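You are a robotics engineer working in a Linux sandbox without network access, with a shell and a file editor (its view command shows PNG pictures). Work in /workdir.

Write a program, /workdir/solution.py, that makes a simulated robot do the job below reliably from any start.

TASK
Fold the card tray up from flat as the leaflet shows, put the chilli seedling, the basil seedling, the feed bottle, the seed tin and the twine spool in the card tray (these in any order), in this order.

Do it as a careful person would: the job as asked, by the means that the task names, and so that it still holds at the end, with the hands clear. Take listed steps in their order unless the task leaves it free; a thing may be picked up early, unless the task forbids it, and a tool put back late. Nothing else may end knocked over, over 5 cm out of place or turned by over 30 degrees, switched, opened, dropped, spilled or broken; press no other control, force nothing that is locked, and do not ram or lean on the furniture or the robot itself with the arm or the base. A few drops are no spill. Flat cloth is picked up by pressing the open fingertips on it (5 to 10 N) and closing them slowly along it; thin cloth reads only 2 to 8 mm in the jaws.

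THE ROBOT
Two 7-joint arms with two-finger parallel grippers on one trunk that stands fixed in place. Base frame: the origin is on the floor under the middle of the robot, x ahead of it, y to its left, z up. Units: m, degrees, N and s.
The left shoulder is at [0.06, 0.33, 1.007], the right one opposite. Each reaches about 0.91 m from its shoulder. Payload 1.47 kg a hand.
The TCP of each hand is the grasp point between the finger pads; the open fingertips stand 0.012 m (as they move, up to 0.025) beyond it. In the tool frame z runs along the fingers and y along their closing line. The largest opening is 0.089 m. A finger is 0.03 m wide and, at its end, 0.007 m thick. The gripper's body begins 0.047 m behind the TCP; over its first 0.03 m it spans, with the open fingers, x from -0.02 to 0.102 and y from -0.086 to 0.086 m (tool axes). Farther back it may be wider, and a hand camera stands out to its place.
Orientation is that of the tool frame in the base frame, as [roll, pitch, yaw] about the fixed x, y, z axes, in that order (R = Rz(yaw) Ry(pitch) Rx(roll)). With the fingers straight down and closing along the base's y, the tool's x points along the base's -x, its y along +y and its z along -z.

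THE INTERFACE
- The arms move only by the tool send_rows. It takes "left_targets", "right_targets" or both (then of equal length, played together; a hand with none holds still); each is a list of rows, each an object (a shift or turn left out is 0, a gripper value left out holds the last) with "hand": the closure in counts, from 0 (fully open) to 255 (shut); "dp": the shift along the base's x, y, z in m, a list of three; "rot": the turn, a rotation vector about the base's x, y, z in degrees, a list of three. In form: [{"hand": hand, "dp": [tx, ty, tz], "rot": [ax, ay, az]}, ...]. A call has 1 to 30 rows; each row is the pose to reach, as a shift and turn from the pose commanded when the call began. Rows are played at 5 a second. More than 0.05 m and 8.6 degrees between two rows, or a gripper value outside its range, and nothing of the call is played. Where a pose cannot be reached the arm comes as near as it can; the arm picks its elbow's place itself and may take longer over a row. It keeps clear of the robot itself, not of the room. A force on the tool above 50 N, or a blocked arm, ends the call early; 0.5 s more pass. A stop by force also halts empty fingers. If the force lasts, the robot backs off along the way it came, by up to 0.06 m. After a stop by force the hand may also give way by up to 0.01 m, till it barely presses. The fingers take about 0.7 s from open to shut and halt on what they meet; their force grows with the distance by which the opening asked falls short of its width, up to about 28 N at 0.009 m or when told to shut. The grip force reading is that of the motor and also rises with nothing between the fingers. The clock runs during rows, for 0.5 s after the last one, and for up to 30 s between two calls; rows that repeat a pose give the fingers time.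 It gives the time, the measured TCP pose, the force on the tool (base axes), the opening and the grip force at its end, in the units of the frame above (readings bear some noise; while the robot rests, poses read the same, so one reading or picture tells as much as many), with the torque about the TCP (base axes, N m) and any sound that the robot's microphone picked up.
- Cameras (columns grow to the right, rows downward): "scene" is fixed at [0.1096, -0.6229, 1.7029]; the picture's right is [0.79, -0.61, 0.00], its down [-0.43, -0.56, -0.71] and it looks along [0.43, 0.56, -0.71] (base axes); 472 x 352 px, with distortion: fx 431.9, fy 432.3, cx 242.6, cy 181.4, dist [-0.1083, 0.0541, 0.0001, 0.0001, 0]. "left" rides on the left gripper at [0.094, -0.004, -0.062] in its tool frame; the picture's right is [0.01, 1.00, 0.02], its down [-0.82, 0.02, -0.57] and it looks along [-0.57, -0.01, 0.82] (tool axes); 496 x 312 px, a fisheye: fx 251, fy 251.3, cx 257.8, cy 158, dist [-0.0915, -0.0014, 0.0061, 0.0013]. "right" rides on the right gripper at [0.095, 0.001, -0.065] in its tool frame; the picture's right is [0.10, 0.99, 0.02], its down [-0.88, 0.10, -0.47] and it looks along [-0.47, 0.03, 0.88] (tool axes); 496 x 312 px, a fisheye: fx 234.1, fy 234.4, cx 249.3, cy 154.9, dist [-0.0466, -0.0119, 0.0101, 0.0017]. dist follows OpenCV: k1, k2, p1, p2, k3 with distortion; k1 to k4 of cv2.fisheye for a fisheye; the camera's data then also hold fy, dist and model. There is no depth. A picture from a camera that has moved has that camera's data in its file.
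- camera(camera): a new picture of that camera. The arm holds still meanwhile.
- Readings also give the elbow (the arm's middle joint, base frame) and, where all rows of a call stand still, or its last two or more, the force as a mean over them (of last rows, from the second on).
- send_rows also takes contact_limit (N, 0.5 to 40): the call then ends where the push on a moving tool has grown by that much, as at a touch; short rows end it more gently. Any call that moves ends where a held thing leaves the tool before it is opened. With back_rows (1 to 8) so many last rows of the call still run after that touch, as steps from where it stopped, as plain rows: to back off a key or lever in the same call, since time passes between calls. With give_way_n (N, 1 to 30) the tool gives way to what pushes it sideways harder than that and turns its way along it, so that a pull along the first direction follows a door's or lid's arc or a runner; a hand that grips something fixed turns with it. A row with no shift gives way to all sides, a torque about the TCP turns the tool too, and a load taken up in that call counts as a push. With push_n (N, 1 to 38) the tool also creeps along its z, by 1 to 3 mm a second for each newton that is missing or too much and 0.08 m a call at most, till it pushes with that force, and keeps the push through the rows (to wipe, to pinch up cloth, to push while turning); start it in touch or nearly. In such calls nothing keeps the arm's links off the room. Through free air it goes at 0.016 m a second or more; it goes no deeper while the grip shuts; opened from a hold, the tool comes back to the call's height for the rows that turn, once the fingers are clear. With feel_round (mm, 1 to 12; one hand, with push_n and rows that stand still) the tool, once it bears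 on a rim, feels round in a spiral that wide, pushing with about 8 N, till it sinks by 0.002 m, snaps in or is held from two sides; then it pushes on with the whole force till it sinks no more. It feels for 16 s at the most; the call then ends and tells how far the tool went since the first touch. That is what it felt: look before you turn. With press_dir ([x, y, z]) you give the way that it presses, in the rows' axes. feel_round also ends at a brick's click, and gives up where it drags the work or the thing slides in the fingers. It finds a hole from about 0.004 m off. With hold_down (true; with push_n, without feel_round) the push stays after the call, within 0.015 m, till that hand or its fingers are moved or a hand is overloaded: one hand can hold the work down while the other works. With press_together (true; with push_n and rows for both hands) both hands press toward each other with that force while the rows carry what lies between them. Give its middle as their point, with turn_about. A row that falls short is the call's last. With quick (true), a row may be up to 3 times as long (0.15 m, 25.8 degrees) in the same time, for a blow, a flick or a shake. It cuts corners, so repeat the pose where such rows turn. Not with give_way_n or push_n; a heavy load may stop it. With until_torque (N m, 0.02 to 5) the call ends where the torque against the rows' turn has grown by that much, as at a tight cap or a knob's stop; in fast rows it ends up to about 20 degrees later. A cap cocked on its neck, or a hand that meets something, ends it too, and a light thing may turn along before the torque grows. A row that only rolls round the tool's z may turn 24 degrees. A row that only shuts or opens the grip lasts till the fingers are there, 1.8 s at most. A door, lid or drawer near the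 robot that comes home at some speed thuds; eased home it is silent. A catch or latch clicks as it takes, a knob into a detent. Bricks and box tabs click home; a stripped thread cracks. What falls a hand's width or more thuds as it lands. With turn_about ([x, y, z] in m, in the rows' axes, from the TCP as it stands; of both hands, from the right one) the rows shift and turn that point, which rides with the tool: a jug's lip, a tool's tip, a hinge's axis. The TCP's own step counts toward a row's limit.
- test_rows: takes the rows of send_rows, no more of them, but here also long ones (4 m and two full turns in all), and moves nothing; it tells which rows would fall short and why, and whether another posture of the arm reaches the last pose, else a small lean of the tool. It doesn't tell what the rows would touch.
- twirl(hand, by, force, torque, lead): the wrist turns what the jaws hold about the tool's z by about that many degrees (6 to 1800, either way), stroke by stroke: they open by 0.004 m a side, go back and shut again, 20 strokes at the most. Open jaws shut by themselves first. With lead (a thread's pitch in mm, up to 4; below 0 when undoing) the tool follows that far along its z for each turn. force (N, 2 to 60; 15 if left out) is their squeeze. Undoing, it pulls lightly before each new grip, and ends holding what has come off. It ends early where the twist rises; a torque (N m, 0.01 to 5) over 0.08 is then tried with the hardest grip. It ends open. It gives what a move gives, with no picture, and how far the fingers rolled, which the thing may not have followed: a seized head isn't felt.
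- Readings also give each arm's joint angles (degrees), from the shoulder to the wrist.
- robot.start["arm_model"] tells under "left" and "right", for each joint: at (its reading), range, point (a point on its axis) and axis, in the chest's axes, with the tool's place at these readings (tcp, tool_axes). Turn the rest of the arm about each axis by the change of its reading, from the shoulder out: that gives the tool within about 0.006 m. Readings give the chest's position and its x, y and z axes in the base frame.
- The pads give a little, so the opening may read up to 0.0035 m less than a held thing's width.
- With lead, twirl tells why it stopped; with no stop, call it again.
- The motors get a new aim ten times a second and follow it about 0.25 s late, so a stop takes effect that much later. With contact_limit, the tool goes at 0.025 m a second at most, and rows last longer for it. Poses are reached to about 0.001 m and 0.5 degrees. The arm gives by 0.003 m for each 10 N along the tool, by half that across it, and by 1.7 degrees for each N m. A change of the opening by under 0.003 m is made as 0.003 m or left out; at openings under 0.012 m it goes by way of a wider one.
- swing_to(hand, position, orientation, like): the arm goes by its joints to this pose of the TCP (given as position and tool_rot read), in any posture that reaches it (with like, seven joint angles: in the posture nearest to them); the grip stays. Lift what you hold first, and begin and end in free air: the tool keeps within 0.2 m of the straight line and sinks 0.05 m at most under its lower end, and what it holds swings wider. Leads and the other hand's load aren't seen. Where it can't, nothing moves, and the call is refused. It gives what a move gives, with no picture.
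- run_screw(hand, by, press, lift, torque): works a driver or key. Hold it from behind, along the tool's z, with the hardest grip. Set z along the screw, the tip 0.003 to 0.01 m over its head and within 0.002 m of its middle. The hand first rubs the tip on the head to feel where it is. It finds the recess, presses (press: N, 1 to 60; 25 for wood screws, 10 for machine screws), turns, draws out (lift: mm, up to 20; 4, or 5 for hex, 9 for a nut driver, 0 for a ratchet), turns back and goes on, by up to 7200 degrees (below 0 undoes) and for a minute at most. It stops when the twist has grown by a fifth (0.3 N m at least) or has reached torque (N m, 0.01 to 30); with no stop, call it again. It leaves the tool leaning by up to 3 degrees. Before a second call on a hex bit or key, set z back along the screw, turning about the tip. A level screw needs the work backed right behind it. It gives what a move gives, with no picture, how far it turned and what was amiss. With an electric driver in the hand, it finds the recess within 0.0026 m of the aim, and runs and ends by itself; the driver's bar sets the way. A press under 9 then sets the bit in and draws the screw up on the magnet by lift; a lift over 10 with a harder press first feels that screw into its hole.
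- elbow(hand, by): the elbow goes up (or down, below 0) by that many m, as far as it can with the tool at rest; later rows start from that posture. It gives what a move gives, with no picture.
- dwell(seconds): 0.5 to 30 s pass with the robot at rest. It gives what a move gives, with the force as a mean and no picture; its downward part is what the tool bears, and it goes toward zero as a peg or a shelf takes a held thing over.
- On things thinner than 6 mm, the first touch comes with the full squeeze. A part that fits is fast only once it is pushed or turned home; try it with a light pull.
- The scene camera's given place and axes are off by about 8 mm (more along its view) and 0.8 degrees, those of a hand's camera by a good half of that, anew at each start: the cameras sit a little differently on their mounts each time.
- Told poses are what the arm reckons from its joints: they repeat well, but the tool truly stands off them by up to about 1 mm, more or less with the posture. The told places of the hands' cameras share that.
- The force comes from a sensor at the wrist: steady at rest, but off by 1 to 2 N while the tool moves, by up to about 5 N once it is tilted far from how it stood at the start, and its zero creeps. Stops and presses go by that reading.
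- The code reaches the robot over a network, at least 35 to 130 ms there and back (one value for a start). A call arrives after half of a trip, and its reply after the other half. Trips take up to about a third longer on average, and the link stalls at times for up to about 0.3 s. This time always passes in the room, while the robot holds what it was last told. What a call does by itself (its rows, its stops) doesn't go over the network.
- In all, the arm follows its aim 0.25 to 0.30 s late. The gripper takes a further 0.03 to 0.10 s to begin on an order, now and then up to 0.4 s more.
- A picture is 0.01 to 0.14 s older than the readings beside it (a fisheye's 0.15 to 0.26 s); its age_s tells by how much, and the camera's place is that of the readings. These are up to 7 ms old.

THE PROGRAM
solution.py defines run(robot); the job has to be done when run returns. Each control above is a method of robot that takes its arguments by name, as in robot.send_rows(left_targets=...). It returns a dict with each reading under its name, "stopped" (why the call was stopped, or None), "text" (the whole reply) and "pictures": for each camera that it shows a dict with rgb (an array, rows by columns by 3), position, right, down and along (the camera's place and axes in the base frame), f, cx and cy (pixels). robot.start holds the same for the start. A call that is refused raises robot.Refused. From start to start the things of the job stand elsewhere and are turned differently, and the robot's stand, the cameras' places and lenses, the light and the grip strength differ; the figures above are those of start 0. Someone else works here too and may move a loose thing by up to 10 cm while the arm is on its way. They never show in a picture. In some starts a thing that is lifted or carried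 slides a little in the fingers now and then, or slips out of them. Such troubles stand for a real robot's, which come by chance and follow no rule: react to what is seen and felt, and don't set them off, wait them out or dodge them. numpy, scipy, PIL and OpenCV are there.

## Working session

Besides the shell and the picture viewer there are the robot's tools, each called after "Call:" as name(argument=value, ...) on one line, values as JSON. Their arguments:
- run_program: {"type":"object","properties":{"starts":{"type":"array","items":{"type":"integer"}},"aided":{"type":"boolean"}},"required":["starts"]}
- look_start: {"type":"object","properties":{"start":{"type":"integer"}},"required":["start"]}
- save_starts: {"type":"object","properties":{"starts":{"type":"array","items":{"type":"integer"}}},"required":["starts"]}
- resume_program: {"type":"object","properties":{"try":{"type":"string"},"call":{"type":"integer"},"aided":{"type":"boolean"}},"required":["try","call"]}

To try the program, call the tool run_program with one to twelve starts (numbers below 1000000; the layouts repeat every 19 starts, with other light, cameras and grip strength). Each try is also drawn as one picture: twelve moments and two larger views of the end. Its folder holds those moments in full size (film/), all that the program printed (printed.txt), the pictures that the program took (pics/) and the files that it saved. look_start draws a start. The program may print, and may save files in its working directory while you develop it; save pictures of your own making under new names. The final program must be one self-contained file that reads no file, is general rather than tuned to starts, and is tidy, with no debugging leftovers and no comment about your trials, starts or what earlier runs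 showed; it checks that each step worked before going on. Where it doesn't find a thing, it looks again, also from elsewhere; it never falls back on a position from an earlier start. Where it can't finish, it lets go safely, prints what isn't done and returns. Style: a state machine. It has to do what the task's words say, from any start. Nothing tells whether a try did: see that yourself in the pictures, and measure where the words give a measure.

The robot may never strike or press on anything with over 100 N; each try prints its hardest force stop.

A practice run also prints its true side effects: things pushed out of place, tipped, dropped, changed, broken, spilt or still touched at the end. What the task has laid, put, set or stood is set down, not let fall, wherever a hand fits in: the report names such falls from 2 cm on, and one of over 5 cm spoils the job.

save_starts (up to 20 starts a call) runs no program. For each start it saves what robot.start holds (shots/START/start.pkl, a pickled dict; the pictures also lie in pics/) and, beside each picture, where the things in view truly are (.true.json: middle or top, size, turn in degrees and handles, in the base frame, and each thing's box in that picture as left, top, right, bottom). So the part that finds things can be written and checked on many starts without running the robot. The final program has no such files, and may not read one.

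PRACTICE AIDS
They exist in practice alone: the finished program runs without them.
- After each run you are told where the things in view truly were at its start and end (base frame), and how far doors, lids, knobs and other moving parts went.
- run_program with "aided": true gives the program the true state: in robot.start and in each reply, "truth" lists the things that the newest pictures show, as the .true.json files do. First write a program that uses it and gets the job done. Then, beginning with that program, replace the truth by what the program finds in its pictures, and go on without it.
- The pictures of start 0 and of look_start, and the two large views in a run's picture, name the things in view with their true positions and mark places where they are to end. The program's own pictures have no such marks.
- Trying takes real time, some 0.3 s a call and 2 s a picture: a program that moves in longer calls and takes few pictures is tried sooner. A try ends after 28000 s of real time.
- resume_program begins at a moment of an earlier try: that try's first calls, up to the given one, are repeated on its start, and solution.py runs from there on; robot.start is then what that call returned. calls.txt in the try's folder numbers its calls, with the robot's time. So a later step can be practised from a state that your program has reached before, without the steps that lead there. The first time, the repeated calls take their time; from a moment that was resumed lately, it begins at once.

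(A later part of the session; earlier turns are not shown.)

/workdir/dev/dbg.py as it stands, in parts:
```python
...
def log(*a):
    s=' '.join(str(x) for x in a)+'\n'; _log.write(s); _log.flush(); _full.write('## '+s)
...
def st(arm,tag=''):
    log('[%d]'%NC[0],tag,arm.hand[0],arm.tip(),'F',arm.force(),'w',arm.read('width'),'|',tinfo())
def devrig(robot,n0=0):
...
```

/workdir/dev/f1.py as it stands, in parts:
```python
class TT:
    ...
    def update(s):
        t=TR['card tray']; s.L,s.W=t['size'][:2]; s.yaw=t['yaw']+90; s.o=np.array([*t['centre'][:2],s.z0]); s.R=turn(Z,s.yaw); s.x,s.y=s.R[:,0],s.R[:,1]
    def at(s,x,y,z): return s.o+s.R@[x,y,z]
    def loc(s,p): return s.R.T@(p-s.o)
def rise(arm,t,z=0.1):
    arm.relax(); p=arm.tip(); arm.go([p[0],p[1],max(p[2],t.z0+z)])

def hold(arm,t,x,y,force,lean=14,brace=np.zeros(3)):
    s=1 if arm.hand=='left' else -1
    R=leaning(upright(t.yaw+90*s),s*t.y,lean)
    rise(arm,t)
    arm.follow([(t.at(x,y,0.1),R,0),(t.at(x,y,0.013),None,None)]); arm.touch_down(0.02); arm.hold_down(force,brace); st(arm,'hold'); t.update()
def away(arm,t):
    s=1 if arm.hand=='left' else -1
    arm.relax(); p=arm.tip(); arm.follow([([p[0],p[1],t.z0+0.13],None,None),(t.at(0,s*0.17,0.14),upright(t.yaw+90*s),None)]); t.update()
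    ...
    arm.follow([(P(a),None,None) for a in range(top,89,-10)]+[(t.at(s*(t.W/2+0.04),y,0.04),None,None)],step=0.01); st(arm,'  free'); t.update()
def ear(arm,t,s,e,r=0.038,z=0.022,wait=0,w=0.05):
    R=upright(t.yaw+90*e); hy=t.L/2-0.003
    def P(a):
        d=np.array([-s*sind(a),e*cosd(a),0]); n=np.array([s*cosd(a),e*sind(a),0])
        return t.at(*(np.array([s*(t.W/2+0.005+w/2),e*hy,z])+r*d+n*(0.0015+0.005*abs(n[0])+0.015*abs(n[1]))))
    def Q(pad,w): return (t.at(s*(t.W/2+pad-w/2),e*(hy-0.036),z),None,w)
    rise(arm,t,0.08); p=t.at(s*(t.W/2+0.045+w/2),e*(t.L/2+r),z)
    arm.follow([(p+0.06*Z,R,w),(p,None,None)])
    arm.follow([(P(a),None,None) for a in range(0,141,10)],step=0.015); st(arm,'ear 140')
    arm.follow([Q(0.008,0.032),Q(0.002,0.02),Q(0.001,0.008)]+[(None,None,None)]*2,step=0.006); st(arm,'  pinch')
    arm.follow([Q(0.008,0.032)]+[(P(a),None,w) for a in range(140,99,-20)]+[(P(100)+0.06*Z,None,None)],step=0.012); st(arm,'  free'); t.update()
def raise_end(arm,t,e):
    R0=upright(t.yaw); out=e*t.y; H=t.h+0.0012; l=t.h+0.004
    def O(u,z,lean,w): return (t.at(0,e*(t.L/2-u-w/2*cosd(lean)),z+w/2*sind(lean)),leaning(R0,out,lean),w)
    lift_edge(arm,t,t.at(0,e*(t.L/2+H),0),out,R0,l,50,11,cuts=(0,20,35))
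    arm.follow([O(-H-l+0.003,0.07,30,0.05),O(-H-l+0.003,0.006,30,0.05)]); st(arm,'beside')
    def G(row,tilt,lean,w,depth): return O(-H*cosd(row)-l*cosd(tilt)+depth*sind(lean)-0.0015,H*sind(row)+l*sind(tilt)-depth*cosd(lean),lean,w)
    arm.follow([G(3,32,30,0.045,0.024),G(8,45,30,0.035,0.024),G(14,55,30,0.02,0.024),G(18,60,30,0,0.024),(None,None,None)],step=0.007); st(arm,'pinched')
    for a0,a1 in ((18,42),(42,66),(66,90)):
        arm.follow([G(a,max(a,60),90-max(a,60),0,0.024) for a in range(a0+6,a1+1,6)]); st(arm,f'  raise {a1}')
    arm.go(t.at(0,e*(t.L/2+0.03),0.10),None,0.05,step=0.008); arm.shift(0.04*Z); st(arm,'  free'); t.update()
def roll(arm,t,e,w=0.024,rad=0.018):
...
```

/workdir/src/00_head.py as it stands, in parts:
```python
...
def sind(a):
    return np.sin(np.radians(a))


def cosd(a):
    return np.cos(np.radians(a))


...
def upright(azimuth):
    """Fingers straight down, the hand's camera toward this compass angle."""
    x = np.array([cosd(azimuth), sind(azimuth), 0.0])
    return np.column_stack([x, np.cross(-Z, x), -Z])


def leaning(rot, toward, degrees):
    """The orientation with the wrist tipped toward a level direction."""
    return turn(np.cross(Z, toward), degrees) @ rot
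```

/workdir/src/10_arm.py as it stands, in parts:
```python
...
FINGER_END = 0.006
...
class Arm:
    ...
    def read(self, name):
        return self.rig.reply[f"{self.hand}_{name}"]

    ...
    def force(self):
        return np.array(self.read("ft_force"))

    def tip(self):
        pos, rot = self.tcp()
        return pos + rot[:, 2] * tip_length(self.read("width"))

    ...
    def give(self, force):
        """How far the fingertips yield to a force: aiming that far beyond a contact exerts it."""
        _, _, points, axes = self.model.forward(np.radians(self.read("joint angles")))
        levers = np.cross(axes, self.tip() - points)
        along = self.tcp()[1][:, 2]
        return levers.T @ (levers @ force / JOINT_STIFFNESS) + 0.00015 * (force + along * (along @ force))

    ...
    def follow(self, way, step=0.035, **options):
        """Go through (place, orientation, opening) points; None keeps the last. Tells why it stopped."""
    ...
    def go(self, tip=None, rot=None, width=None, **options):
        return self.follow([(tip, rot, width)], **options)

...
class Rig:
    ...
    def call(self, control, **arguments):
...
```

```bash
cd /workdir && cut -c1-200 $(dev/L)/log.txt
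```

```text
[88]   in r [ 0.5104 -0.0367  0.733 ] F [ 0.  -6.7  5.3] w 0.0 | bw=79 fw=82 lbe=13 lfe=91 rbe=92 rfe=91 [0.47, 0.188, 0.735] -80.0 t0
[89]   load [-0.4929 -0.0842 -0.6   ] r [ 0.5104 -0.0365  0.733 ] F [  1.5 -11.2   5.8] w 0.0 | bw=79 fw=82 lbe=13 lfe=91 rbe=92 rfe=91 [0.47, 0.188, 0.735] -80.0 t0
[90]   lift 20 r [ 0.5096 -0.0332  0.7506] F [  2.6 -10.2   1.6] w 0.0 | bw=79 fw=82 lbe=13 lfe=91 rbe=92 rfe=91 riw=8 rwt=8 [0.47, 0.188, 0.735] -80.0 t0
[91]   lift 35 r [ 0.5083 -0.0252  0.766 ] F [  1.3 -10.3   4.2] w 0.0 | bw=79 fw=82 lbe=13 lfe=91 rbe=92 rfe=91 riw=20 rwt=17 [0.47, 0.188, 0.735] -80.0 t0
[92]   lift 50 r [ 0.506  -0.011   0.7793] F [-0.3 -7.8  7.4] w 0.0 | bw=79 fw=82 lbe=13 lfe=91 rbe=92 rfe=91 riw=43 rwt=16 [0.47, 0.188, 0.735] -80.0 t0
[93] released r [ 0.5053 -0.0168  0.8165] F [0.1 0.1 0.2] w 0.0 | bw=79 fw=82 lbe=13 lfe=91 rbe=92 rfe=91 riw=16 rwt=2 [0.47, 0.188, 0.735] -80.0 t0
[94] beside r [ 0.504  -0.0068  0.752 ] F [ 0.  -0.1  0.4] w 0.0502 | bw=79 fw=82 lbe=13 lfe=91 rbe=92 rfe=91 riw=16 rwt=2 [0.47, 0.188, 0.735] -80.0 t0
[95] pinched r [0.5009 0.0113 0.7812] F [ 1.3 -0.4  0.2] w 0.0033 | bw=79 fw=82 lbe=13 lfe=91 rbe=92 rfe=91 riw=31 row=18 rwt=12 [0.47, 0.188, 0.735] -80.0 t0
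[96]   raise 42 r [0.4991 0.0229 0.8019] F [ 1.2 -0.6 -2.1] w 0.0033 | bw=79 fw=82 lbe=13 lfe=91 rbe=92 rfe=91 riw=16 row=40 rwt=5 [0.47, 0.188, 0.735] -80.0 t0
[97]   raise 66 r [0.4955 0.044  0.818 ] F [ 0.3 -2.4 -1.2] w 0.0026 | bw=79 fw=82 lbe=13 lfe=91 rbe=92 rfe=91 riw=4 row=63 [0.47, 0.188, 0.735] -80.0 t0
[98]   raise 90 r [0.4891 0.0821 0.8272] F [ 1.1 -2.5  2.7] w 0.0033 | bw=79 fw=82 lbe=13 lfe=91 rbe=92 rfe=91 riw=3 row=88 [0.47, 0.188, 0.735] -80.0 t0
[100]   free r [0.4928 0.0544 0.8723] F [ 0.3 -0.3  0. ] w 0.0495 | bw=79 fw=82 lbe=13 lfe=91 rbe=92 rfe=91 riw=17 row=51 rwt=5 [0.47, 0.188, 0.735] -80.0 t0
[101] behind r [ 0.5072 -0.0243  0.7884] F [0.3 0.1 0.6] w 0.0 | bw=79 fw=82 lbe=13 lfe=91 rbe=92 rfe=91 riw=17 row=41 rwt=5 [0.47, 0.188, 0.735] -80.0 t0
[102]  up r [0.4927 0.059  0.807 ] F [ 0.5 -0.8 -0.2] w 0.0 | bw=79 fw=82 lbe=13 lfe=91 rbe=92 rfe=91 riw=18 row=73 rwt=5 [0.47, 0.188, 0.735] -80.0 t0
[103]  wipe 0 r [0.4904 0.0715 0.8044] F [-0.3 -1.4  1.5] w 0.0238 | bw=79 fw=82 lbe=13 lfe=91 rbe=92 rfe=91 riw=20 row=88 rwt=6 [0.47, 0.188, 0.735] -80.0 t0
[104]  wipe 22 r [0.4897 0.0774 0.8035] F [ 0.8 -1.9  1.5] w 0.0231 | bw=79 fw=82 lbe=13 lfe=91 rbe=92 rfe=94 riw=22 row=91 rwt=8 [0.47, 0.188, 0.735] -80.0 t0
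[105]  wipe 44 r [0.4886 0.0836 0.8012] F [ 0.6 -2.7  4.2] w 0.0238 | bw=79 fw=81 lbe=13 lfe=91 rbe=102 rfe=107 riw=29 row=92 rwt=13 [0.47, 0.188, 0.735] -80.0 t0
[106]  wipe 66 r [0.488  0.0881 0.7975] F [-0.7 -2.8  7.4] w 0.0241 | bw=79 fw=81 lbe=13 lfe=91 rbe=108 rfe=118 riw=38 row=94 rwt=20 [0.47, 0.188, 0.735] -80.0 t0
[107]  wipe 88 r [0.4876 0.0907 0.7916] F [-0.6 -1.8  7.8] w 0.0241 | bw=79 fw=81 lbe=13 lfe=91 rbe=109 rfe=120 riw=38 row=94 rwt=41 [0.47, 0.188, 0.735] -80.0 t0
[108]  wipe 110 r [0.4875 0.0915 0.7882] F [-2.2 -1.4 12.2] w 0.0244 | bw=79 fw=81 lbe=13 lfe=91 rbe=109 rfe=119 riw=38 row=94 rwt=52 [0.47, 0.188, 0.735] -80.0 t0
[110]  B r [0.4863 0.0988 0.7883] F [-6.4 -4.3 23.7] w 0.0287 | bw=79 fw=81 lbe=13 lfe=91 rbe=109 rfe=121 riw=38 row=94 rwt=54 [0.471, 0.188, 0.735] -80.0 t0
[111]  C r [0.4904 0.0947 0.7712] F [ 1.6 -4.4 13.4] w 0.0317 | bw=80 fw=81 lbe=13 lfe=91 rbe=116 rfe=123 riw=25 row=94 rwt=52 [0.471, 0.188, 0.735] -80.0 t0
[112]  D r [0.491  0.0931 0.7604] F [ 1.9 -2.9 14.7] w 0.0337 | bw=80 fw=81 lbe=13 lfe=91 rbe=103 rfe=106 riw=32 row=92 rwt=58 [0.471, 0.188, 0.735] -80.0 t0
[113]  E r [0.491  0.0917 0.7602] F [ 2.1  0.4 13.7] w 0.0337 | bw=80 fw=81 lbe=13 lfe=91 rbe=101 rfe=95 riw=34 row=91 rwt=59 [0.471, 0.188, 0.735] -80.0 t0
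[114]  F r [0.4911 0.0913 0.7601] F [ 2.1  0.  13.7] w 0.0337 | bw=80 fw=81 lbe=13 lfe=91 rbe=100 rfe=94 riw=34 row=90 rwt=59 [0.471, 0.188, 0.735] -80.0 t0
  [116] right ['stopped in row 1 (right hand): the held thing left the tool; the commanded pose is now the measured one']
[116]  open r [0.4906 0.0912 0.7599] F [ 0.1 -0.3  4.7] w 0.0337 | bw=80 fw=81 lbe=13 lfe=91 rbe=95 rfe=93 riw=34 row=90 rwt=60 [0.471, 0.188, 0.735] -80.0 t0
[118]  free r [0.4907 0.0905 0.8592] F [0.1 0.2 0.3] w 0.0284 | bw=80 fw=81 lbe=13 lfe=91 rbe=92 rfe=91 riw=18 row=90 rwt=33 [0.471, 0.188, 0.735] -80.0 t0
```

```bash
cd /workdir && cat > dev/e8.py <<'E'
def over2(arm,t,s,y,top,wait,r=0.046):
    def P(a): return t.at(s*(t.W/2+r*cosd(a)+0.0015*sind(a)+FINGER_END),y,0.0015+r*sind(a)-0.0015*cosd(a))
    rise(arm,t,0.08); e=t.W/2+0.04
    arm.follow([(t.at(s*e,y,0.08),upright(t.yaw+90),0),(t.at(s*e,y,0.04),None,None)])
    G=lambda a:arm.give(-5*(s*t.x*sind(a)-Z*cosd(a)))
    arm.follow([(P(a)+G(a),None,None) for a in range(90,141,10)],step=0.012); st(arm,f'over 140')
    for a in range(145,top+1,5):
        arm.follow([(P(a)+arm.give(-arm.force()),None,None)]); st(arm,f'over {a}')
    if wait: arm.rig.call('dwell',seconds=wait); st(arm,'  held')
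    arm.follow([(P(a),None,None) for a in range(top,89,-10)]+[(t.at(s*(t.W/2+0.04),y,0.04),None,None)],step=0.01); st(arm,'  free'); t.update()
def run(robot):
  try:
    g=devrig(robot,49); l,r=g.left,g.right
    g.call('camera',camera='left'); t=TT(0.056,0.7336)
    over2(l,t,1,0.06,165,0)
    over2(l,t,1,0.06,165,10)
    away(l,t); hold(r,t,0.025,-0.04,30)
    over2(l,t,-1,0.06,150,25)
    over2(l,t,-1,0.06,160,5)
    away(l,t); g.call('camera',camera='left')
  except Exception: log(traceback.format_exc())
E
dev/mk dev/f1.py dev/e8.py
```

```text
(no output)
```

Call:
resume_program(try="017_start8", call=49, aided=true)

```text
start 8: the program ran to its end; ended at 211 s after 44 calls; force stops 0; side effects: order tray is still touched; picture: runs/022_start8/film.png
truly, at the start (base frame, m): card tray middle [0.506, 0.206, 0.735], turned -90.0 degrees; chilli seedling middle [0.479, -0.139, 0.779], turned 141.0 degrees; card tray inside top [0.51, 0.206, 0.737], turned -90.0 degrees; basil seedling middle [0.512, -0.209, 0.779], turned 135.0 degrees; feed bottle middle [0.617, -0.101, 0.781], turned -22.0 degrees; seed tin middle [0.547, -0.115, 0.762], turned 144.0 degrees; twine spool middle [0.586, -0.198, 0.765], turned -144.0 degrees; card tray front wall middle [0.405, 0.205, 0.735], turned to 0.0 degrees (shut 90.0, open 0.0); parts board middle [0.548, -0.161, 0.738], turned -81.0 degrees; card tray left front ear middle [0.405, 0.34, 0.735], turned to 0.0 degrees (shut 90.0, open 0.0); card tray right front ear middle [0.407, 0.071, 0.735], turned to 0.0 degrees (shut 90.0, open 0.0); card tray right inner wall middle [0.507, 0.011, 0.735], turned to 0.0 degrees (shut 90.0, open 0.0); card tray left outer wall middle [0.505,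 0.34, 0.735], turned to 0.0 degrees (shut 90.0, open 0.0); card tray right outer wall middle [0.507, 0.073, 0.735], turned to 0.0 degrees (shut 90.0, open 0.0); card tray right wall top middle [0.507, 0.041, 0.735], turned to 0.0 degrees (shut 90.0, open 0.0); card tray left wall top middle [0.505, 0.371, 0.735], turned to 0.0 degrees (shut 90.0, open 0.0)
truly, at the end (base frame, m): card tray middle [0.496, 0.2, 0.735], turned -91.0 degrees; chilli seedling middle [0.479, -0.139, 0.779], turned 141.0 degrees; card tray inside top [0.501, 0.2, 0.737], turned -91.0 degrees; basil seedling middle [0.512, -0.209, 0.779], turned 135.0 degrees; feed bottle middle [0.617, -0.101, 0.781], turned -22.0 degrees; seed tin middle [0.547, -0.115, 0.762], turned 144.0 degrees; twine spool middle [0.586, -0.198, 0.765], turned -144.0 degrees; card tray back wall middle [0.572, 0.199, 0.763], turned to 83.4 degrees (shut 90.0, open 0.0); card tray right outer wall middle [0.494, 0.067, 0.735], turned to 0.0 degrees (shut 90.0, open 0.0); card tray right back ear middle [0.592, 0.073, 0.759], turned to -41.5 degrees (shut 90.0, open 0.0); card tray front wall middle [0.42, 0.201, 0.763], turned to 83.2 degrees (shut 90.0, open 0.0); card tray right wall top middle [0.494, 0.036, 0.735], turned to -0.0 degrees (shut 90.0, open 0.0); card tray right front ear middle [0.398, 0.075, 0.759], turned to -40.2 degrees (shut 90.0, open 0.0); card tray right inner wall middle [0.493, 0.005, 0.735], turned to -0.0 degrees (shut 90.0, open 0.0); card tray left wall top middle [0.498, 0.365, 0.735], turned to -0.0 degrees (shut 90.0, open 0.0); card tray left inner wall middle [0.499, 0.396, 0.735], turned to -0.0 degrees (shut 90.0, open 0.0)
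truly, parts that move: card tray front wall turns from 90 (shut) to 0 (open) degrees: 0 at the start, 0 to 159.4 on the way, 83.2 at the end; card tray left front ear turns from 90 (shut) to 0 (open) degrees: 0 at the start, -73.5 to 0 on the way, -40.2 at the end; card tray right front ear turns from 90 (shut) to 0 (open) degrees: 0 at the start, -73.5 to 0 on the way, -40.2 at the end; card tray right inner wall turns from 90 (shut) to 0 (open) degrees: 0 at the start, 0 to 0 on the way, -0 at the end; card tray left outer wall turns from 90 (shut) to 0 (open) degrees: 0 at the start, 0 to 0 on the way, 0 at the end; card tray right outer wall turns from 90 (shut) to 0 (open) degrees: 0 at the start, 0 to 0 on the way, 0 at the end; card tray right wall top turns from 90 (shut) to 0 (open) degrees: 0 at the start, 0 to 0 on the way, -0 at the end; card tray left wall top turns from 90 (shut) to 0 (open) degrees: 0 at the start, 0 to 0 on the way, -0 at the end
```

```bash
cd /workdir && cut -c1-200 $(dev/L)/log.txt
```

```text
[53] over 140 l [0.5407 0.2603 0.7666] F [6.1 0.  4.6] w 0.0 | bw=137 fw=84 lbe=-4 rbe=-4 rfe=-9 [0.495, 0.201, 0.735] -91.0 t0
[54] over 145 l [0.5391 0.2604 0.7646] F [ 7.5 -0.3  5.5] w 0.0 | bw=141 fw=84 lbe=-12 rbe=-12 rfe=-9 [0.495, 0.201, 0.735] -91.0 t0
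[55] over 150 l [0.5372 0.2603 0.7624] F [ 8.3 -0.4  9. ] w 0.0 | bw=144 fw=84 lbe=-19 rbe=-19 rfe=-9 [0.495, 0.201, 0.735] -91.0 t0
[56] over 155 l [0.5353 0.2603 0.7597] F [ 8.3  0.  13.5] w 0.0 | bw=148 fw=84 lbe=-28 rbe=-28 rfe=-9 [0.495, 0.201, 0.735] -91.0 t0
[57] over 160 l [0.5329 0.2605 0.7558] F [ 7.4  1.7 17.5] w 0.0 | bw=153 fw=84 lbe=-47 rbe=-47 rfe=-9 [0.495, 0.201, 0.735] -91.0 t0
[58] over 165 l [0.5305 0.2605 0.7505] F [ 5.8  1.8 18.7] w 0.0 | bw=161 fw=84 lbe=-77 rbe=-77 rfe=-9 [0.495, 0.201, 0.735] -91.0 t0
[59]   free l [0.6082 0.2594 0.7731] F [-0.1 -0.2  0.4] w 0.0 | bw=83 fw=84 lbe=-37 rbe=-37 rfe=-9 [0.496, 0.201, 0.735] -91.0 t0
[62] over 140 l [0.5387 0.2603 0.7634] F [ 2.7 -0.1  1.5] w 0.0 | bw=143 fw=84 lbe=-37 rbe=-37 rfe=-9 [0.496, 0.201, 0.735] -91.0 t0
[63] over 145 l [0.5368 0.2603 0.7614] F [ 3.2 -0.4  1.5] w 0.0 | bw=146 fw=84 lbe=-36 rbe=-37 rfe=-9 [0.496, 0.201, 0.735] -91.0 t0
[64] over 150 l [0.5362 0.2603 0.7601] F [ 4.1 -0.1  3.2] w 0.0 | bw=148 fw=84 lbe=-39 rbe=-39 rfe=-9 [0.496, 0.201, 0.735] -91.0 t0
[65] over 155 l [0.5346 0.26   0.7574] F [ 3.5 -0.2  5.8] w 0.0 | bw=151 fw=84 lbe=-49 rbe=-49 rfe=-9 [0.496, 0.201, 0.735] -91.0 t0
[66] over 160 l [0.5322 0.2603 0.7527] F [ 2.7 -0.2  7.9] w 0.0 | bw=158 fw=84 lbe=-67 rbe=-67 rfe=-9 [0.496, 0.201, 0.735] -91.0 t0
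[67] over 165 l [0.5314 0.2603 0.7512] F [ 1.9  0.8 12.5] w 0.0 | bw=160 fw=84 lbe=-73 rbe=-73 rfe=-9 [0.496, 0.201, 0.735] -91.0 t0
[68]   held l [0.5314 0.2603 0.7509] F [ 2.1  0.6 12.3] w 0.0 | bw=160 fw=84 lbe=-75 rbe=-75 rfe=-9 [0.496, 0.201, 0.735] -91.0 t0
[69]   free l [0.6091 0.2588 0.7731] F [-0.3  0.1  0.2] w 0.0 | bw=83 fw=84 lbe=-42 rbe=-42 rfe=-9 [0.496, 0.201, 0.735] -91.0 t0
[75] hold r [0.5204 0.1612 0.7389] F [ 0.1 -0.1 29. ] w 0.0 | bw=83 fw=84 lbe=-42 lfe=-9 rbe=-42 rfe=-9 [0.496, 0.2, 0.735] -91.0 t0
[78] over 140 l [0.4535 0.2612 0.7663] F [-2.2  0.2  4.7] w 0.0 | bw=83 fw=139 lbe=-42 lfe=-10 rbe=-42 rfe=-10 [0.496, 0.2, 0.735] -91.0 t0
[79] over 145 l [0.4553 0.2612 0.7636] F [-3.4 -0.1  7.6] w 0.0 | bw=83 fw=142 lbe=-42 lfe=-16 rbe=-42 rfe=-16 [0.496, 0.2, 0.735] -91.0 t0
[80] over 150 l [0.4573 0.2611 0.7613] F [-4.7  0.4 11.5] w 0.0 | bw=83 fw=145 lbe=-42 lfe=-24 rbe=-42 rfe=-24 [0.496, 0.2, 0.735] -91.0 t0
[81]   held l [0.4579 0.2613 0.7604] F [-3.7  0.1  9.8] w 0.0 | bw=83 fw=147 lbe=-42 lfe=-28 rbe=-42 rfe=-28 [0.496, 0.2, 0.735] -91.0 t0
[82]   free l [0.384 0.262 0.773] F [0.  0.1 0.3] w 0.0 | bw=83 fw=72 lbe=-42 lfe=-13 rbe=-42 rfe=-13 [0.496, 0.2, 0.735] -91.0 t0
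[85] over 140 l [0.4532 0.2614 0.7656] F [-2.   0.   3.4] w 0.0 | bw=83 fw=139 lbe=-42 lfe=-13 rbe=-42 rfe=-13 [0.496, 0.2, 0.735] -91.0 t0
[86] over 145 l [0.455  0.2613 0.7635] F [-3.6  0.2  5.2] w 0.0 | bw=83 fw=142 lbe=-42 lfe=-18 rbe=-42 rfe=-18 [0.496, 0.2, 0.735] -91.0 t0
[87] over 150 l [0.4568 0.2613 0.761 ] F [-5.1  0.5  9.2] w 0.0 | bw=83 fw=146 lbe=-42 lfe=-25 rbe=-42 rfe=-25 [0.496, 0.2, 0.735] -91.0 t0
[88] over 155 l [0.4588 0.2614 0.7581] F [-7.2  0.8 14.1] w 0.0 | bw=83 fw=149 lbe=-42 lfe=-35 rbe=-42 rfe=-35 [0.496, 0.2, 0.735] -91.0 t0
[89] over 160 l [0.4619 0.2612 0.7522] F [-4.7  0.9 12.8] w 0.0 | bw=83 fw=158 lbe=-42 lfe=-65 rbe=-42 rfe=-65 [0.496, 0.2, 0.735] -91.0 t0
[90]   held l [0.4625 0.2611 0.7513] F [-3.7  0.4 11.4] w 0.0 | bw=83 fw=159 lbe=-42 lfe=-74 rbe=-42 rfe=-74 [0.496, 0.2, 0.735] -91.0 t0
[91]   free l [0.3838 0.2626 0.7736] F [0.2 0.1 0.2] w 0.0 | bw=83 fw=83 lbe=-42 lfe=-40 rbe=-42 rfe=-40 [0.496, 0.2, 0.735] -91.0 t0
```

```bash
cd /workdir && cat > dev/e8.py <<'E'
def run(robot):
  try:
    g=devrig(robot,93); l,r=g.left,g.right
    g.call('camera',camera='left'); t=TT(0.056,0.7336)
    s=-1;y=0.06;rr=0.042; arm=l
    def P(a): return t.at(s*(t.W/2+rr*cosd(a)+0.0015*sind(a)+FINGER_END),y,0.0015+rr*sind(a)-0.0015*cosd(a))
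    e=t.W/2+0.04
    arm.follow([(t.at(s*e,y,0.08),upright(t.yaw+90),0),(t.at(s*e,y,0.04),None,None)])
    for a in (80,85,90,95,100,110,120,130,120,110,100,95,90,85,80,75,70,95,92,89,86,83,80,70):
        arm.go(P(a),step=0.003); st(arm,a)
  except Exception: log(traceback.format_exc())
E
dev/mk dev/f1.py dev/e8.py
```

```text
(no output)
```

Call:
resume_program(try="022_start8", call=93, aided=true)

```text
start 8: the program ran to its end; ended at 241 s after 26 calls; force stops 0; side effects: order tray is still touched; picture: runs/023_start8/film.png
truly, at the start (base frame, m): card tray middle [0.506, 0.206, 0.735], turned -90.0 degrees; chilli seedling middle [0.479, -0.139, 0.779], turned 141.0 degrees; card tray inside top [0.51, 0.206, 0.737], turned -90.0 degrees; basil seedling middle [0.512, -0.209, 0.779], turned 135.0 degrees; feed bottle middle [0.617, -0.101, 0.781], turned -22.0 degrees; seed tin middle [0.547, -0.115, 0.762], turned 144.0 degrees; twine spool middle [0.586, -0.198, 0.765], turned -144.0 degrees; card tray front wall middle [0.405, 0.205, 0.735], turned to 0.0 degrees (shut 90.0, open 0.0); parts board middle [0.548, -0.161, 0.738], turned -81.0 degrees; card tray left front ear middle [0.405, 0.34, 0.735], turned to 0.0 degrees (shut 90.0, open 0.0); card tray right front ear middle [0.407, 0.071, 0.735], turned to 0.0 degrees (shut 90.0, open 0.0); card tray right inner wall middle [0.507, 0.011, 0.735], turned to 0.0 degrees (shut 90.0, open 0.0); card tray left outer wall middle [0.505, 0.34, 0.735], turned to 0.0 degrees (shut 90.0, open 0.0); card tray right outer wall middle [0.507, 0.073, 0.735], turned to 0.0 degrees (shut 90.0, open 0.0); card tray right wall top middle [0.507, 0.041, 0.735], turned to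 0.0 degrees (shut 90.0, open 0.0); card tray left wall top middle [0.505, 0.371, 0.735], turned to 0.0 degrees (shut 90.0, open 0.0)
truly, at the end (base frame, m): card tray middle [0.496, 0.2, 0.735], turned -91.0 degrees; chilli seedling middle [0.479, -0.139, 0.779], turned 141.0 degrees; card tray inside top [0.501, 0.2, 0.737], turned -91.0 degrees; basil seedling middle [0.512, -0.209, 0.779], turned 135.0 degrees; feed bottle middle [0.617, -0.101, 0.781], turned -22.0 degrees; seed tin middle [0.547, -0.115, 0.762], turned 144.0 degrees; twine spool middle [0.586, -0.198, 0.765], turned -144.0 degrees; card tray back wall middle [0.572, 0.199, 0.763], turned to 83.4 degrees (shut 90.0, open 0.0); card tray front wall middle [0.426, 0.201, 0.763], turned to 94.5 degrees (shut 90.0, open 0.0); card tray left front ear middle [0.406, 0.329, 0.764], turned to -40.2 degrees (shut 90.0, open 0.0); card tray right outer wall middle [0.494, 0.067, 0.735], turned to 0.0 degrees (shut 90.0, open 0.0); card tray right back ear middle [0.592, 0.073, 0.759], turned to -41.5 degrees (shut 90.0, open 0.0); card tray right wall top middle [0.494, 0.036, 0.735], turned to -0.0 degrees (shut 90.0, open 0.0); card tray left outer wall middle [0.498, 0.334, 0.735], turned to 0.0 degrees (shut 90.0, open 0.0); card tray right front ear middle [0.403, 0.075, 0.764], turned to -40.2 degrees (shut 90.0, open 0.0); card tray right inner wall middle [0.494, 0.005, 0.735], turned to -0.0 degrees (shut 90.0, open 0.0)
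truly, parts that move: card tray front wall turns from 90 (shut) to 0 (open) degrees: 0 at the start, 0 to 159.4 on the way, 94.5 at the end; card tray left front ear turns from 90 (shut) to 0 (open) degrees: 0 at the start, -73.5 to 0 on the way, -40.2 at the end; card tray right front ear turns from 90 (shut) to 0 (open) degrees: 0 at the start, -73.5 to 0 on the way, -40.2 at the end; card tray right inner wall turns from 90 (shut) to 0 (open) degrees: 0 at the start, 0 to 0 on the way, -0 at the end; card tray left outer wall turns from 90 (shut) to 0 (open) degrees: 0 at the start, 0 to 0 on the way, 0 at the end; card tray right outer wall turns from 90 (shut) to 0 (open) degrees: 0 at the start, 0 to 0 on the way, 0 at the end; card tray right wall top turns from 90 (shut) to 0 (open) degrees: 0 at the start, 0 to 0 on the way, -0 at the end; card tray left wall top turns from 90 (shut) to 0 (open) degrees: 0 at the start, 0 to 0 on the way, -0 at the end
```

```bash
cd /workdir && cut -c1-80 $(dev/L)/log.txt; cut -c1-110 runs/009_start8/log.txt
```

```text
[96] 80 l [0.4093 0.2609 0.777 ] F [-0.1  0.1  0.2] w 0.0 | bw=83 fw=90 lfe=-40 
[97] 85 l [0.4132 0.2613 0.7777] F [-0.4  0.4 -0.1] w 0.0 | bw=83 fw=94 lfe=-40 
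[98] 90 l [0.4169 0.2613 0.778 ] F [-0.9 -0.4  0.1] w 0.0 | bw=83 fw=98 lfe=-40 
[99] 95 l [0.4207 0.2606 0.7776] F [-0.6  0.4  0.7] w 0.0 | bw=83 fw=102 lfe=-40
[100] 100 l [0.4234 0.2611 0.7775] F [-1.   0.4 -0.1] w 0.0 | bw=83 fw=105 lfe=-
[101] 110 l [0.431  0.2608 0.7757] F [-1.2 -0.6  0.1] w 0.0 | bw=83 fw=114 lfe=-
[102] 120 l [0.4377 0.2607 0.7731] F [-1.2 -0.8  0.5] w 0.0 | bw=83 fw=122 lfe=-
[103] 130 l [0.4438 0.2607 0.769 ] F [-1.4  1.1  0.8] w 0.0 | bw=83 fw=129 lfe=-
[104] 120 l [0.4374 0.2606 0.7731] F [-0.3  0.5  0.7] w 0.0 | bw=83 fw=121 lfe=-
[105] 110 l [0.4307 0.2608 0.776 ] F [-0.5  0.1  0.9] w 0.0 | bw=83 fw=113 lfe=-
[106] 100 l [0.4239 0.2612 0.7771] F [-0.1  0.2  0.3] w 0.0 | bw=83 fw=106 lfe=-
[107] 95 l [0.4207 0.2615 0.7779] F [0.1 0.3 0.5] w 0.0 | bw=83 fw=102 lfe=-40 r
[108] 90 l [0.4169 0.261  0.7774] F [ 0.  -0.2  0. ] w 0.0 | bw=83 fw=98 lfe=-40
[109] 85 l [0.4136 0.2613 0.7776] F [ 0.2 -0.1  0.2] w 0.0 | bw=83 fw=95 lfe=-40
[110] 80 l [0.4098 0.2613 0.7765] F [ 0.  -0.1  0.1] w 0.0 | bw=83 fw=94 lfe=-40
[111] 75 l [0.406  0.2613 0.7759] F [0.2 0.2 0.3] w 0.0 | bw=83 fw=94 lfe=-40 rb
[112] 70 l [0.4025 0.2611 0.7741] F [0.  0.3 0.3] w 0.0 | bw=83 fw=94 lfe=-40 rb
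[113] 95 l [0.4202 0.2608 0.778 ] F [-0.7  0.6 -0.2] w 0.0 | bw=83 fw=102 lfe=-4
[114] 92 l [0.4177 0.261  0.7773] F [-0.1  0.3  0.1] w 0.0 | bw=83 fw=99 lfe=-40
[115] 89 l [0.4162 0.2609 0.7775] F [0.1 0.3 0.1] w 0.0 | bw=83 fw=97 lfe=-40 rb
[116] 86 l [0.414  0.261  0.7783] F [ 0.   0.1 -0.1] w 0.0 | bw=83 fw=95 lfe=-40
[117] 83 l [0.4115 0.2609 0.7771] F [0.1 0.3 0.3] w 0.0 | bw=83 fw=94 lfe=-40 rb
[118] 80 l [0.4089 0.2612 0.7764] F [0.3 0.  0.3] w 0.0 | bw=83 fw=94 lfe=-40 rb
[119] 70 l [0.4025 0.2613 0.7744] F [0.2 0.3 0. ] w 0.0 | bw=83 fw=94 lfe=-40 rb
at 90 l F [-0.1, 0.2, 0.0] w 0.0 | fw=46 [0.521, 0.212, 0.735] -90.0 0 
   free l F [0.0, 0.2, 0.1] w 0.0 | fw=46 [0.521, 0.212, 0.735] -90.0 0 
at 90 l F [-0.3, 0.2, 0.2] w 0.0 | fw=46 [0.521, 0.212, 0.735] -90.0 0 
   free l F [0.2, 0.2, -0.1] w 0.0 | fw=46 [0.521, 0.212, 0.735] -90.0 0 
at 90 l F [0.1, 0.3, 0.0] w 0.0 | fw=46 [0.521, 0.212, 0.735] -90.0 0 
held l F [0.0, 0.3, 0.2] w 0.0 | fw=46 [0.521, 0.213, 0.735] -90.0 0 
   free l F [0.2, 0.1, -0.1] w 0.0 | fw=46 [0.521, 0.213, 0.735] -90.0 0 
at 110 l F [-0.1, 0.2, 0.1] w 0.0 | fw=46 [0.521, 0.213, 0.735] -90.0 0 
   free l F [0.0, -0.1, 0.3] w 0.0 | fw=46 [0.521, 0.213, 0.735] -90.0 0 
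at 130 l F [-0.1, -0.1, 0.1] w 0.0 | fw=46 [0.521, 0.213, 0.735] -90.0 0 
   free l F [0.1, 0.3, 0.0] w 0.0 | fw=46 [0.521, 0.213, 0.735] -90.0 0 
at 130 l F [-0.1, 0.1, 0.0] w 0.0 | fw=46 [0.521, 0.213, 0.735] -90.0 0 
held l F [0.1, 0.1, 0.3] w 0.0 | fw=46 [0.521, 0.213, 0.735] -90.0 0 
   free l F [-0.2, -0.1, -0.1] w 0.0 | fw=46 [0.521, 0.213, 0.735] -90.0 0 
at 150 l F [0.2, 0.1, 0.3] w 0.0 | fw=46 [0.521, 0.213, 0.735] -90.0 0 
   free l F [0.0, 0.0, 0.3] w 0.0 | fw=46 [0.521, 0.213, 0.735] -90.0 0 
at 165 l F [0.1, 0.1, 0.3] w 0.0 | fw=46 [0.521, 0.213, 0.735] -90.0 0 
   free l F [0.4, 0.2, -0.2] w 0.0 | fw=46 [0.521, 0.213, 0.735] -89.0 0 
later l F [0.3, 0.1, -0.2] w 0.0 | fw=46 [0.521, 0.213, 0.735] -89.0 0 
```

```bash
cd /workdir && python3 - <<'E'
s=open('dev/f1.py').read()
i=s.index("def ear("); j=s.index("def raise_end")
s=s[:i]+'''def ear(arm,t,s,e,r=0.042,z=0.022,w=0.04):
    R=leaning(upright(t.yaw+90*e),e*t.y,8); hy=t.L/2-0.003
    def P(a):
        rr=r if a<=90 else r-0.006*(a-90)/90
        x=-rr*sind(a)+np.interp(a,[45,135],[0.0015,-0.0125])
        y=rr*cosd(a)+0.015*np.clip(a/20,-1,1)*np.clip((180-a)/70,0,1)-(0.008*cosd(a) if abs(a)<90 else 0)*(a>0)
        return t.at(s*(t.W/2+x-w/2),e*(hy+y),z)
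    rise(arm,t,0.08); p=t.at(s*(t.W/2+0.05),e*(hy-0.012),z)
    arm.follow([(p+0.06*Z,R,0),(p,None,None)]); st(arm,'beside')
    arm.follow([(t.at(s*(t.W/2+0.072),e*(hy+0.0),z),None,None)])
def ear(arm,t,s,e,z=0.022,w=0.06):
    R=leaning(upright(t.yaw+90*e),e*t.y,8); hy=t.L/2-0.003
    def P(x,y,w=None,dz=0): return (t.at(s*(t.W/2+x-(w or W0)/2),e*(hy+y),z+dz),R,w or W0)
    W0=0.035
    rise(arm,t,0.08)
    arm.follow([P(0.06,0.036,0.075,0.06),P(0.06,0.036,0.075)]); st(arm,'astride')
    arm.follow([P(0.0,0.042),P(-0.015,0.046),P(-0.028,0.04)],step=0.012); st(arm,'ear 50')
    arm.follow([P(-0.04,0.015),P(-0.042,-0.01),P(-0.032,-0.028),P(-0.014,-0.033),(None,None,None)],step=0.012); st(arm,'ear 170')
    arm.follow([P(-0.032,-0.028),P(-0.042,-0.01),P(-0.04,0.024),P(-0.04,0.024,dz=0.06)],step=0.01); st(arm,'  free'); t.update()
def square(arm,t,s,e,w=0.04):
    R=leaning(upright(t.yaw+90*e),e*t.y,8)
    def P(x,z): return (t.at(s*(t.W/2+x-w/2),e*(t.L/2-0.04),z),R,w)
    arm.follow([P(0.022,0.08),P(0.022,0.04),P(0.01,0.04)])
    arm.follow([P(-0.006,0.04)],step=0.002,contact_limit=2); st(arm,f'square {s*t.loc(arm.tip())[0]+w/2-t.W/2:.4f}')
    arm.follow([P(0.015,0.04),P(0.015,0.08)],step=0.008); st(arm,'  free'); t.update()
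'''+s[j:]
i=s.index("def ear("); j=s.index("def ear(",i+5); s=s[:i]+s[j:]
open('dev/f1.py','w').write(s)
E
cat > dev/e8.py <<'E'
def run(robot):
  try:
    g=devrig(robot,93); l,r=g.left,g.right
    g.call('camera',camera='left'); t=TT(0.056,0.7336)
    for s in (-1,1): ear(l,t,s,1)
    away(l,t); away(r,t); g.call('camera',camera='left'); hold(l,t,0,0.04,28,12)
    for s in (-1,1): ear(r,t,s,-1)
    for s in (-1,1): square(r,t,s,-1)
    g.call('camera',camera='right'); t.z0=0.733; t.update()
    raise_end(r,t,-1)
    roll(r,t,-1)
  except Exception: log(traceback.format_exc())
E
dev/mk dev/f1.py dev/e8.py
```

```text
(no output)
```

Call:
resume_program(try="022_start8", call=93, aided=true)

```text
start 8: the program ran to its end; ended at 336 s after 70 calls; force stops 0; side effects: order tray is still touched; picture: runs/024_start8/film.png
truly, at the start (base frame, m): card tray middle [0.506, 0.206, 0.735], turned -90.0 degrees; chilli seedling middle [0.479, -0.139, 0.779], turned 141.0 degrees; card tray inside top [0.51, 0.206, 0.737], turned -90.0 degrees; basil seedling middle [0.512, -0.209, 0.779], turned 135.0 degrees; feed bottle middle [0.617, -0.101, 0.781], turned -22.0 degrees; seed tin middle [0.547, -0.115, 0.762], turned 144.0 degrees; twine spool middle [0.586, -0.198, 0.765], turned -144.0 degrees; card tray front wall middle [0.405, 0.205, 0.735], turned to 0.0 degrees (shut 90.0, open 0.0); parts board middle [0.548, -0.161, 0.738], turned -81.0 degrees; card tray left front ear middle [0.405, 0.34, 0.735], turned to 0.0 degrees (shut 90.0, open 0.0); card tray right front ear middle [0.407, 0.071, 0.735], turned to 0.0 degrees (shut 90.0, open 0.0); card tray right inner wall middle [0.507, 0.011, 0.735], turned to 0.0 degrees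 (shut 90.0, open 0.0); card tray left outer wall middle [0.505, 0.34, 0.735], turned to 0.0 degrees (shut 90.0, open 0.0); card tray right outer wall middle [0.507, 0.073, 0.735], turned to 0.0 degrees (shut 90.0, open 0.0); card tray right wall top middle [0.507, 0.041, 0.735], turned to 0.0 degrees (shut 90.0, open 0.0); card tray left wall top middle [0.505, 0.371, 0.735], turned to 0.0 degrees (shut 90.0, open 0.0)
truly, at the end (base frame, m): card tray middle [0.496, 0.2, 0.735], turned -91.0 degrees; chilli seedling middle [0.479, -0.139, 0.779], turned 141.0 degrees; card tray inside top [0.5, 0.2, 0.737], turned -91.0 degrees; basil seedling middle [0.512, -0.209, 0.779], turned 135.0 degrees; feed bottle middle [0.617, -0.101, 0.781], turned -22.0 degrees; seed tin middle [0.547, -0.115, 0.762], turned 144.0 degrees; twine spool middle [0.586, -0.198, 0.765], turned -144.0 degrees; card tray left back ear middle [0.537, 0.302, 0.761], turned to 89.5 degrees (shut 90.0, open 0.0); card tray left front ear middle [0.453, 0.314, 0.764], turned to 70.3 degrees (shut 90.0, open 0.0); card tray back wall middle [0.568, 0.199, 0.763], turned to 91.3 degrees (shut 90.0, open 0.0); card tray right inner wall middle [0.494, 0.083, 0.803], turned to 33.4 degrees (shut 90.0, open 0.0); card tray front wall middle [0.421, 0.201, 0.763], turned to 86.4 degrees (shut 90.0, open 0.0); card tray left outer wall middle [0.498, 0.333, 0.735], turned to 0.0 degrees (shut 90.0, open 0.0); card tray right wall top middle [0.493, 0.061, 0.782], turned to 56.1 degrees (shut 90.0, open 0.0); card tray left wall top middle [0.498, 0.365, 0.735], turned to -0.0 degrees (shut 90.0, open 0.0); card tray right front ear middle [0.452, 0.098, 0.764], turned to 88.9 degrees (shut 90.0,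 open 0.0)
truly, parts that move: card tray front wall turns from 90 (shut) to 0 (open) degrees: 0 at the start, 0 to 91.9 on the way, 86.4 at the end; card tray left front ear turns from 90 (shut) to 0 (open) degrees: 0 at the start, -40.2 to 172 on the way, 70.3 at the end; card tray right front ear turns from 90 (shut) to 0 (open) degrees: 0 at the start, -40.2 to 172 on the way, 88.9 at the end; card tray right inner wall turns from 90 (shut) to 0 (open) degrees: 0 at the start, 0 to 62.3 on the way, 33.4 at the end; card tray left outer wall turns from 90 (shut) to 0 (open) degrees: 0 at the start, 0 to 0 on the way, 0 at the end; card tray right outer wall turns from 90 (shut) to 0 (open) degrees: 0 at the start, 0 to 90.5 on the way, 89 at the end; card tray right wall top turns from 90 (shut) to 0 (open) degrees: 0 at the start, -3 to 99.1 on the way, 56.1 at the end; card tray left wall top turns from 90 (shut) to 0 (open) degrees: 0 at the start, 0 to 0 on the way, -0 at the end
```

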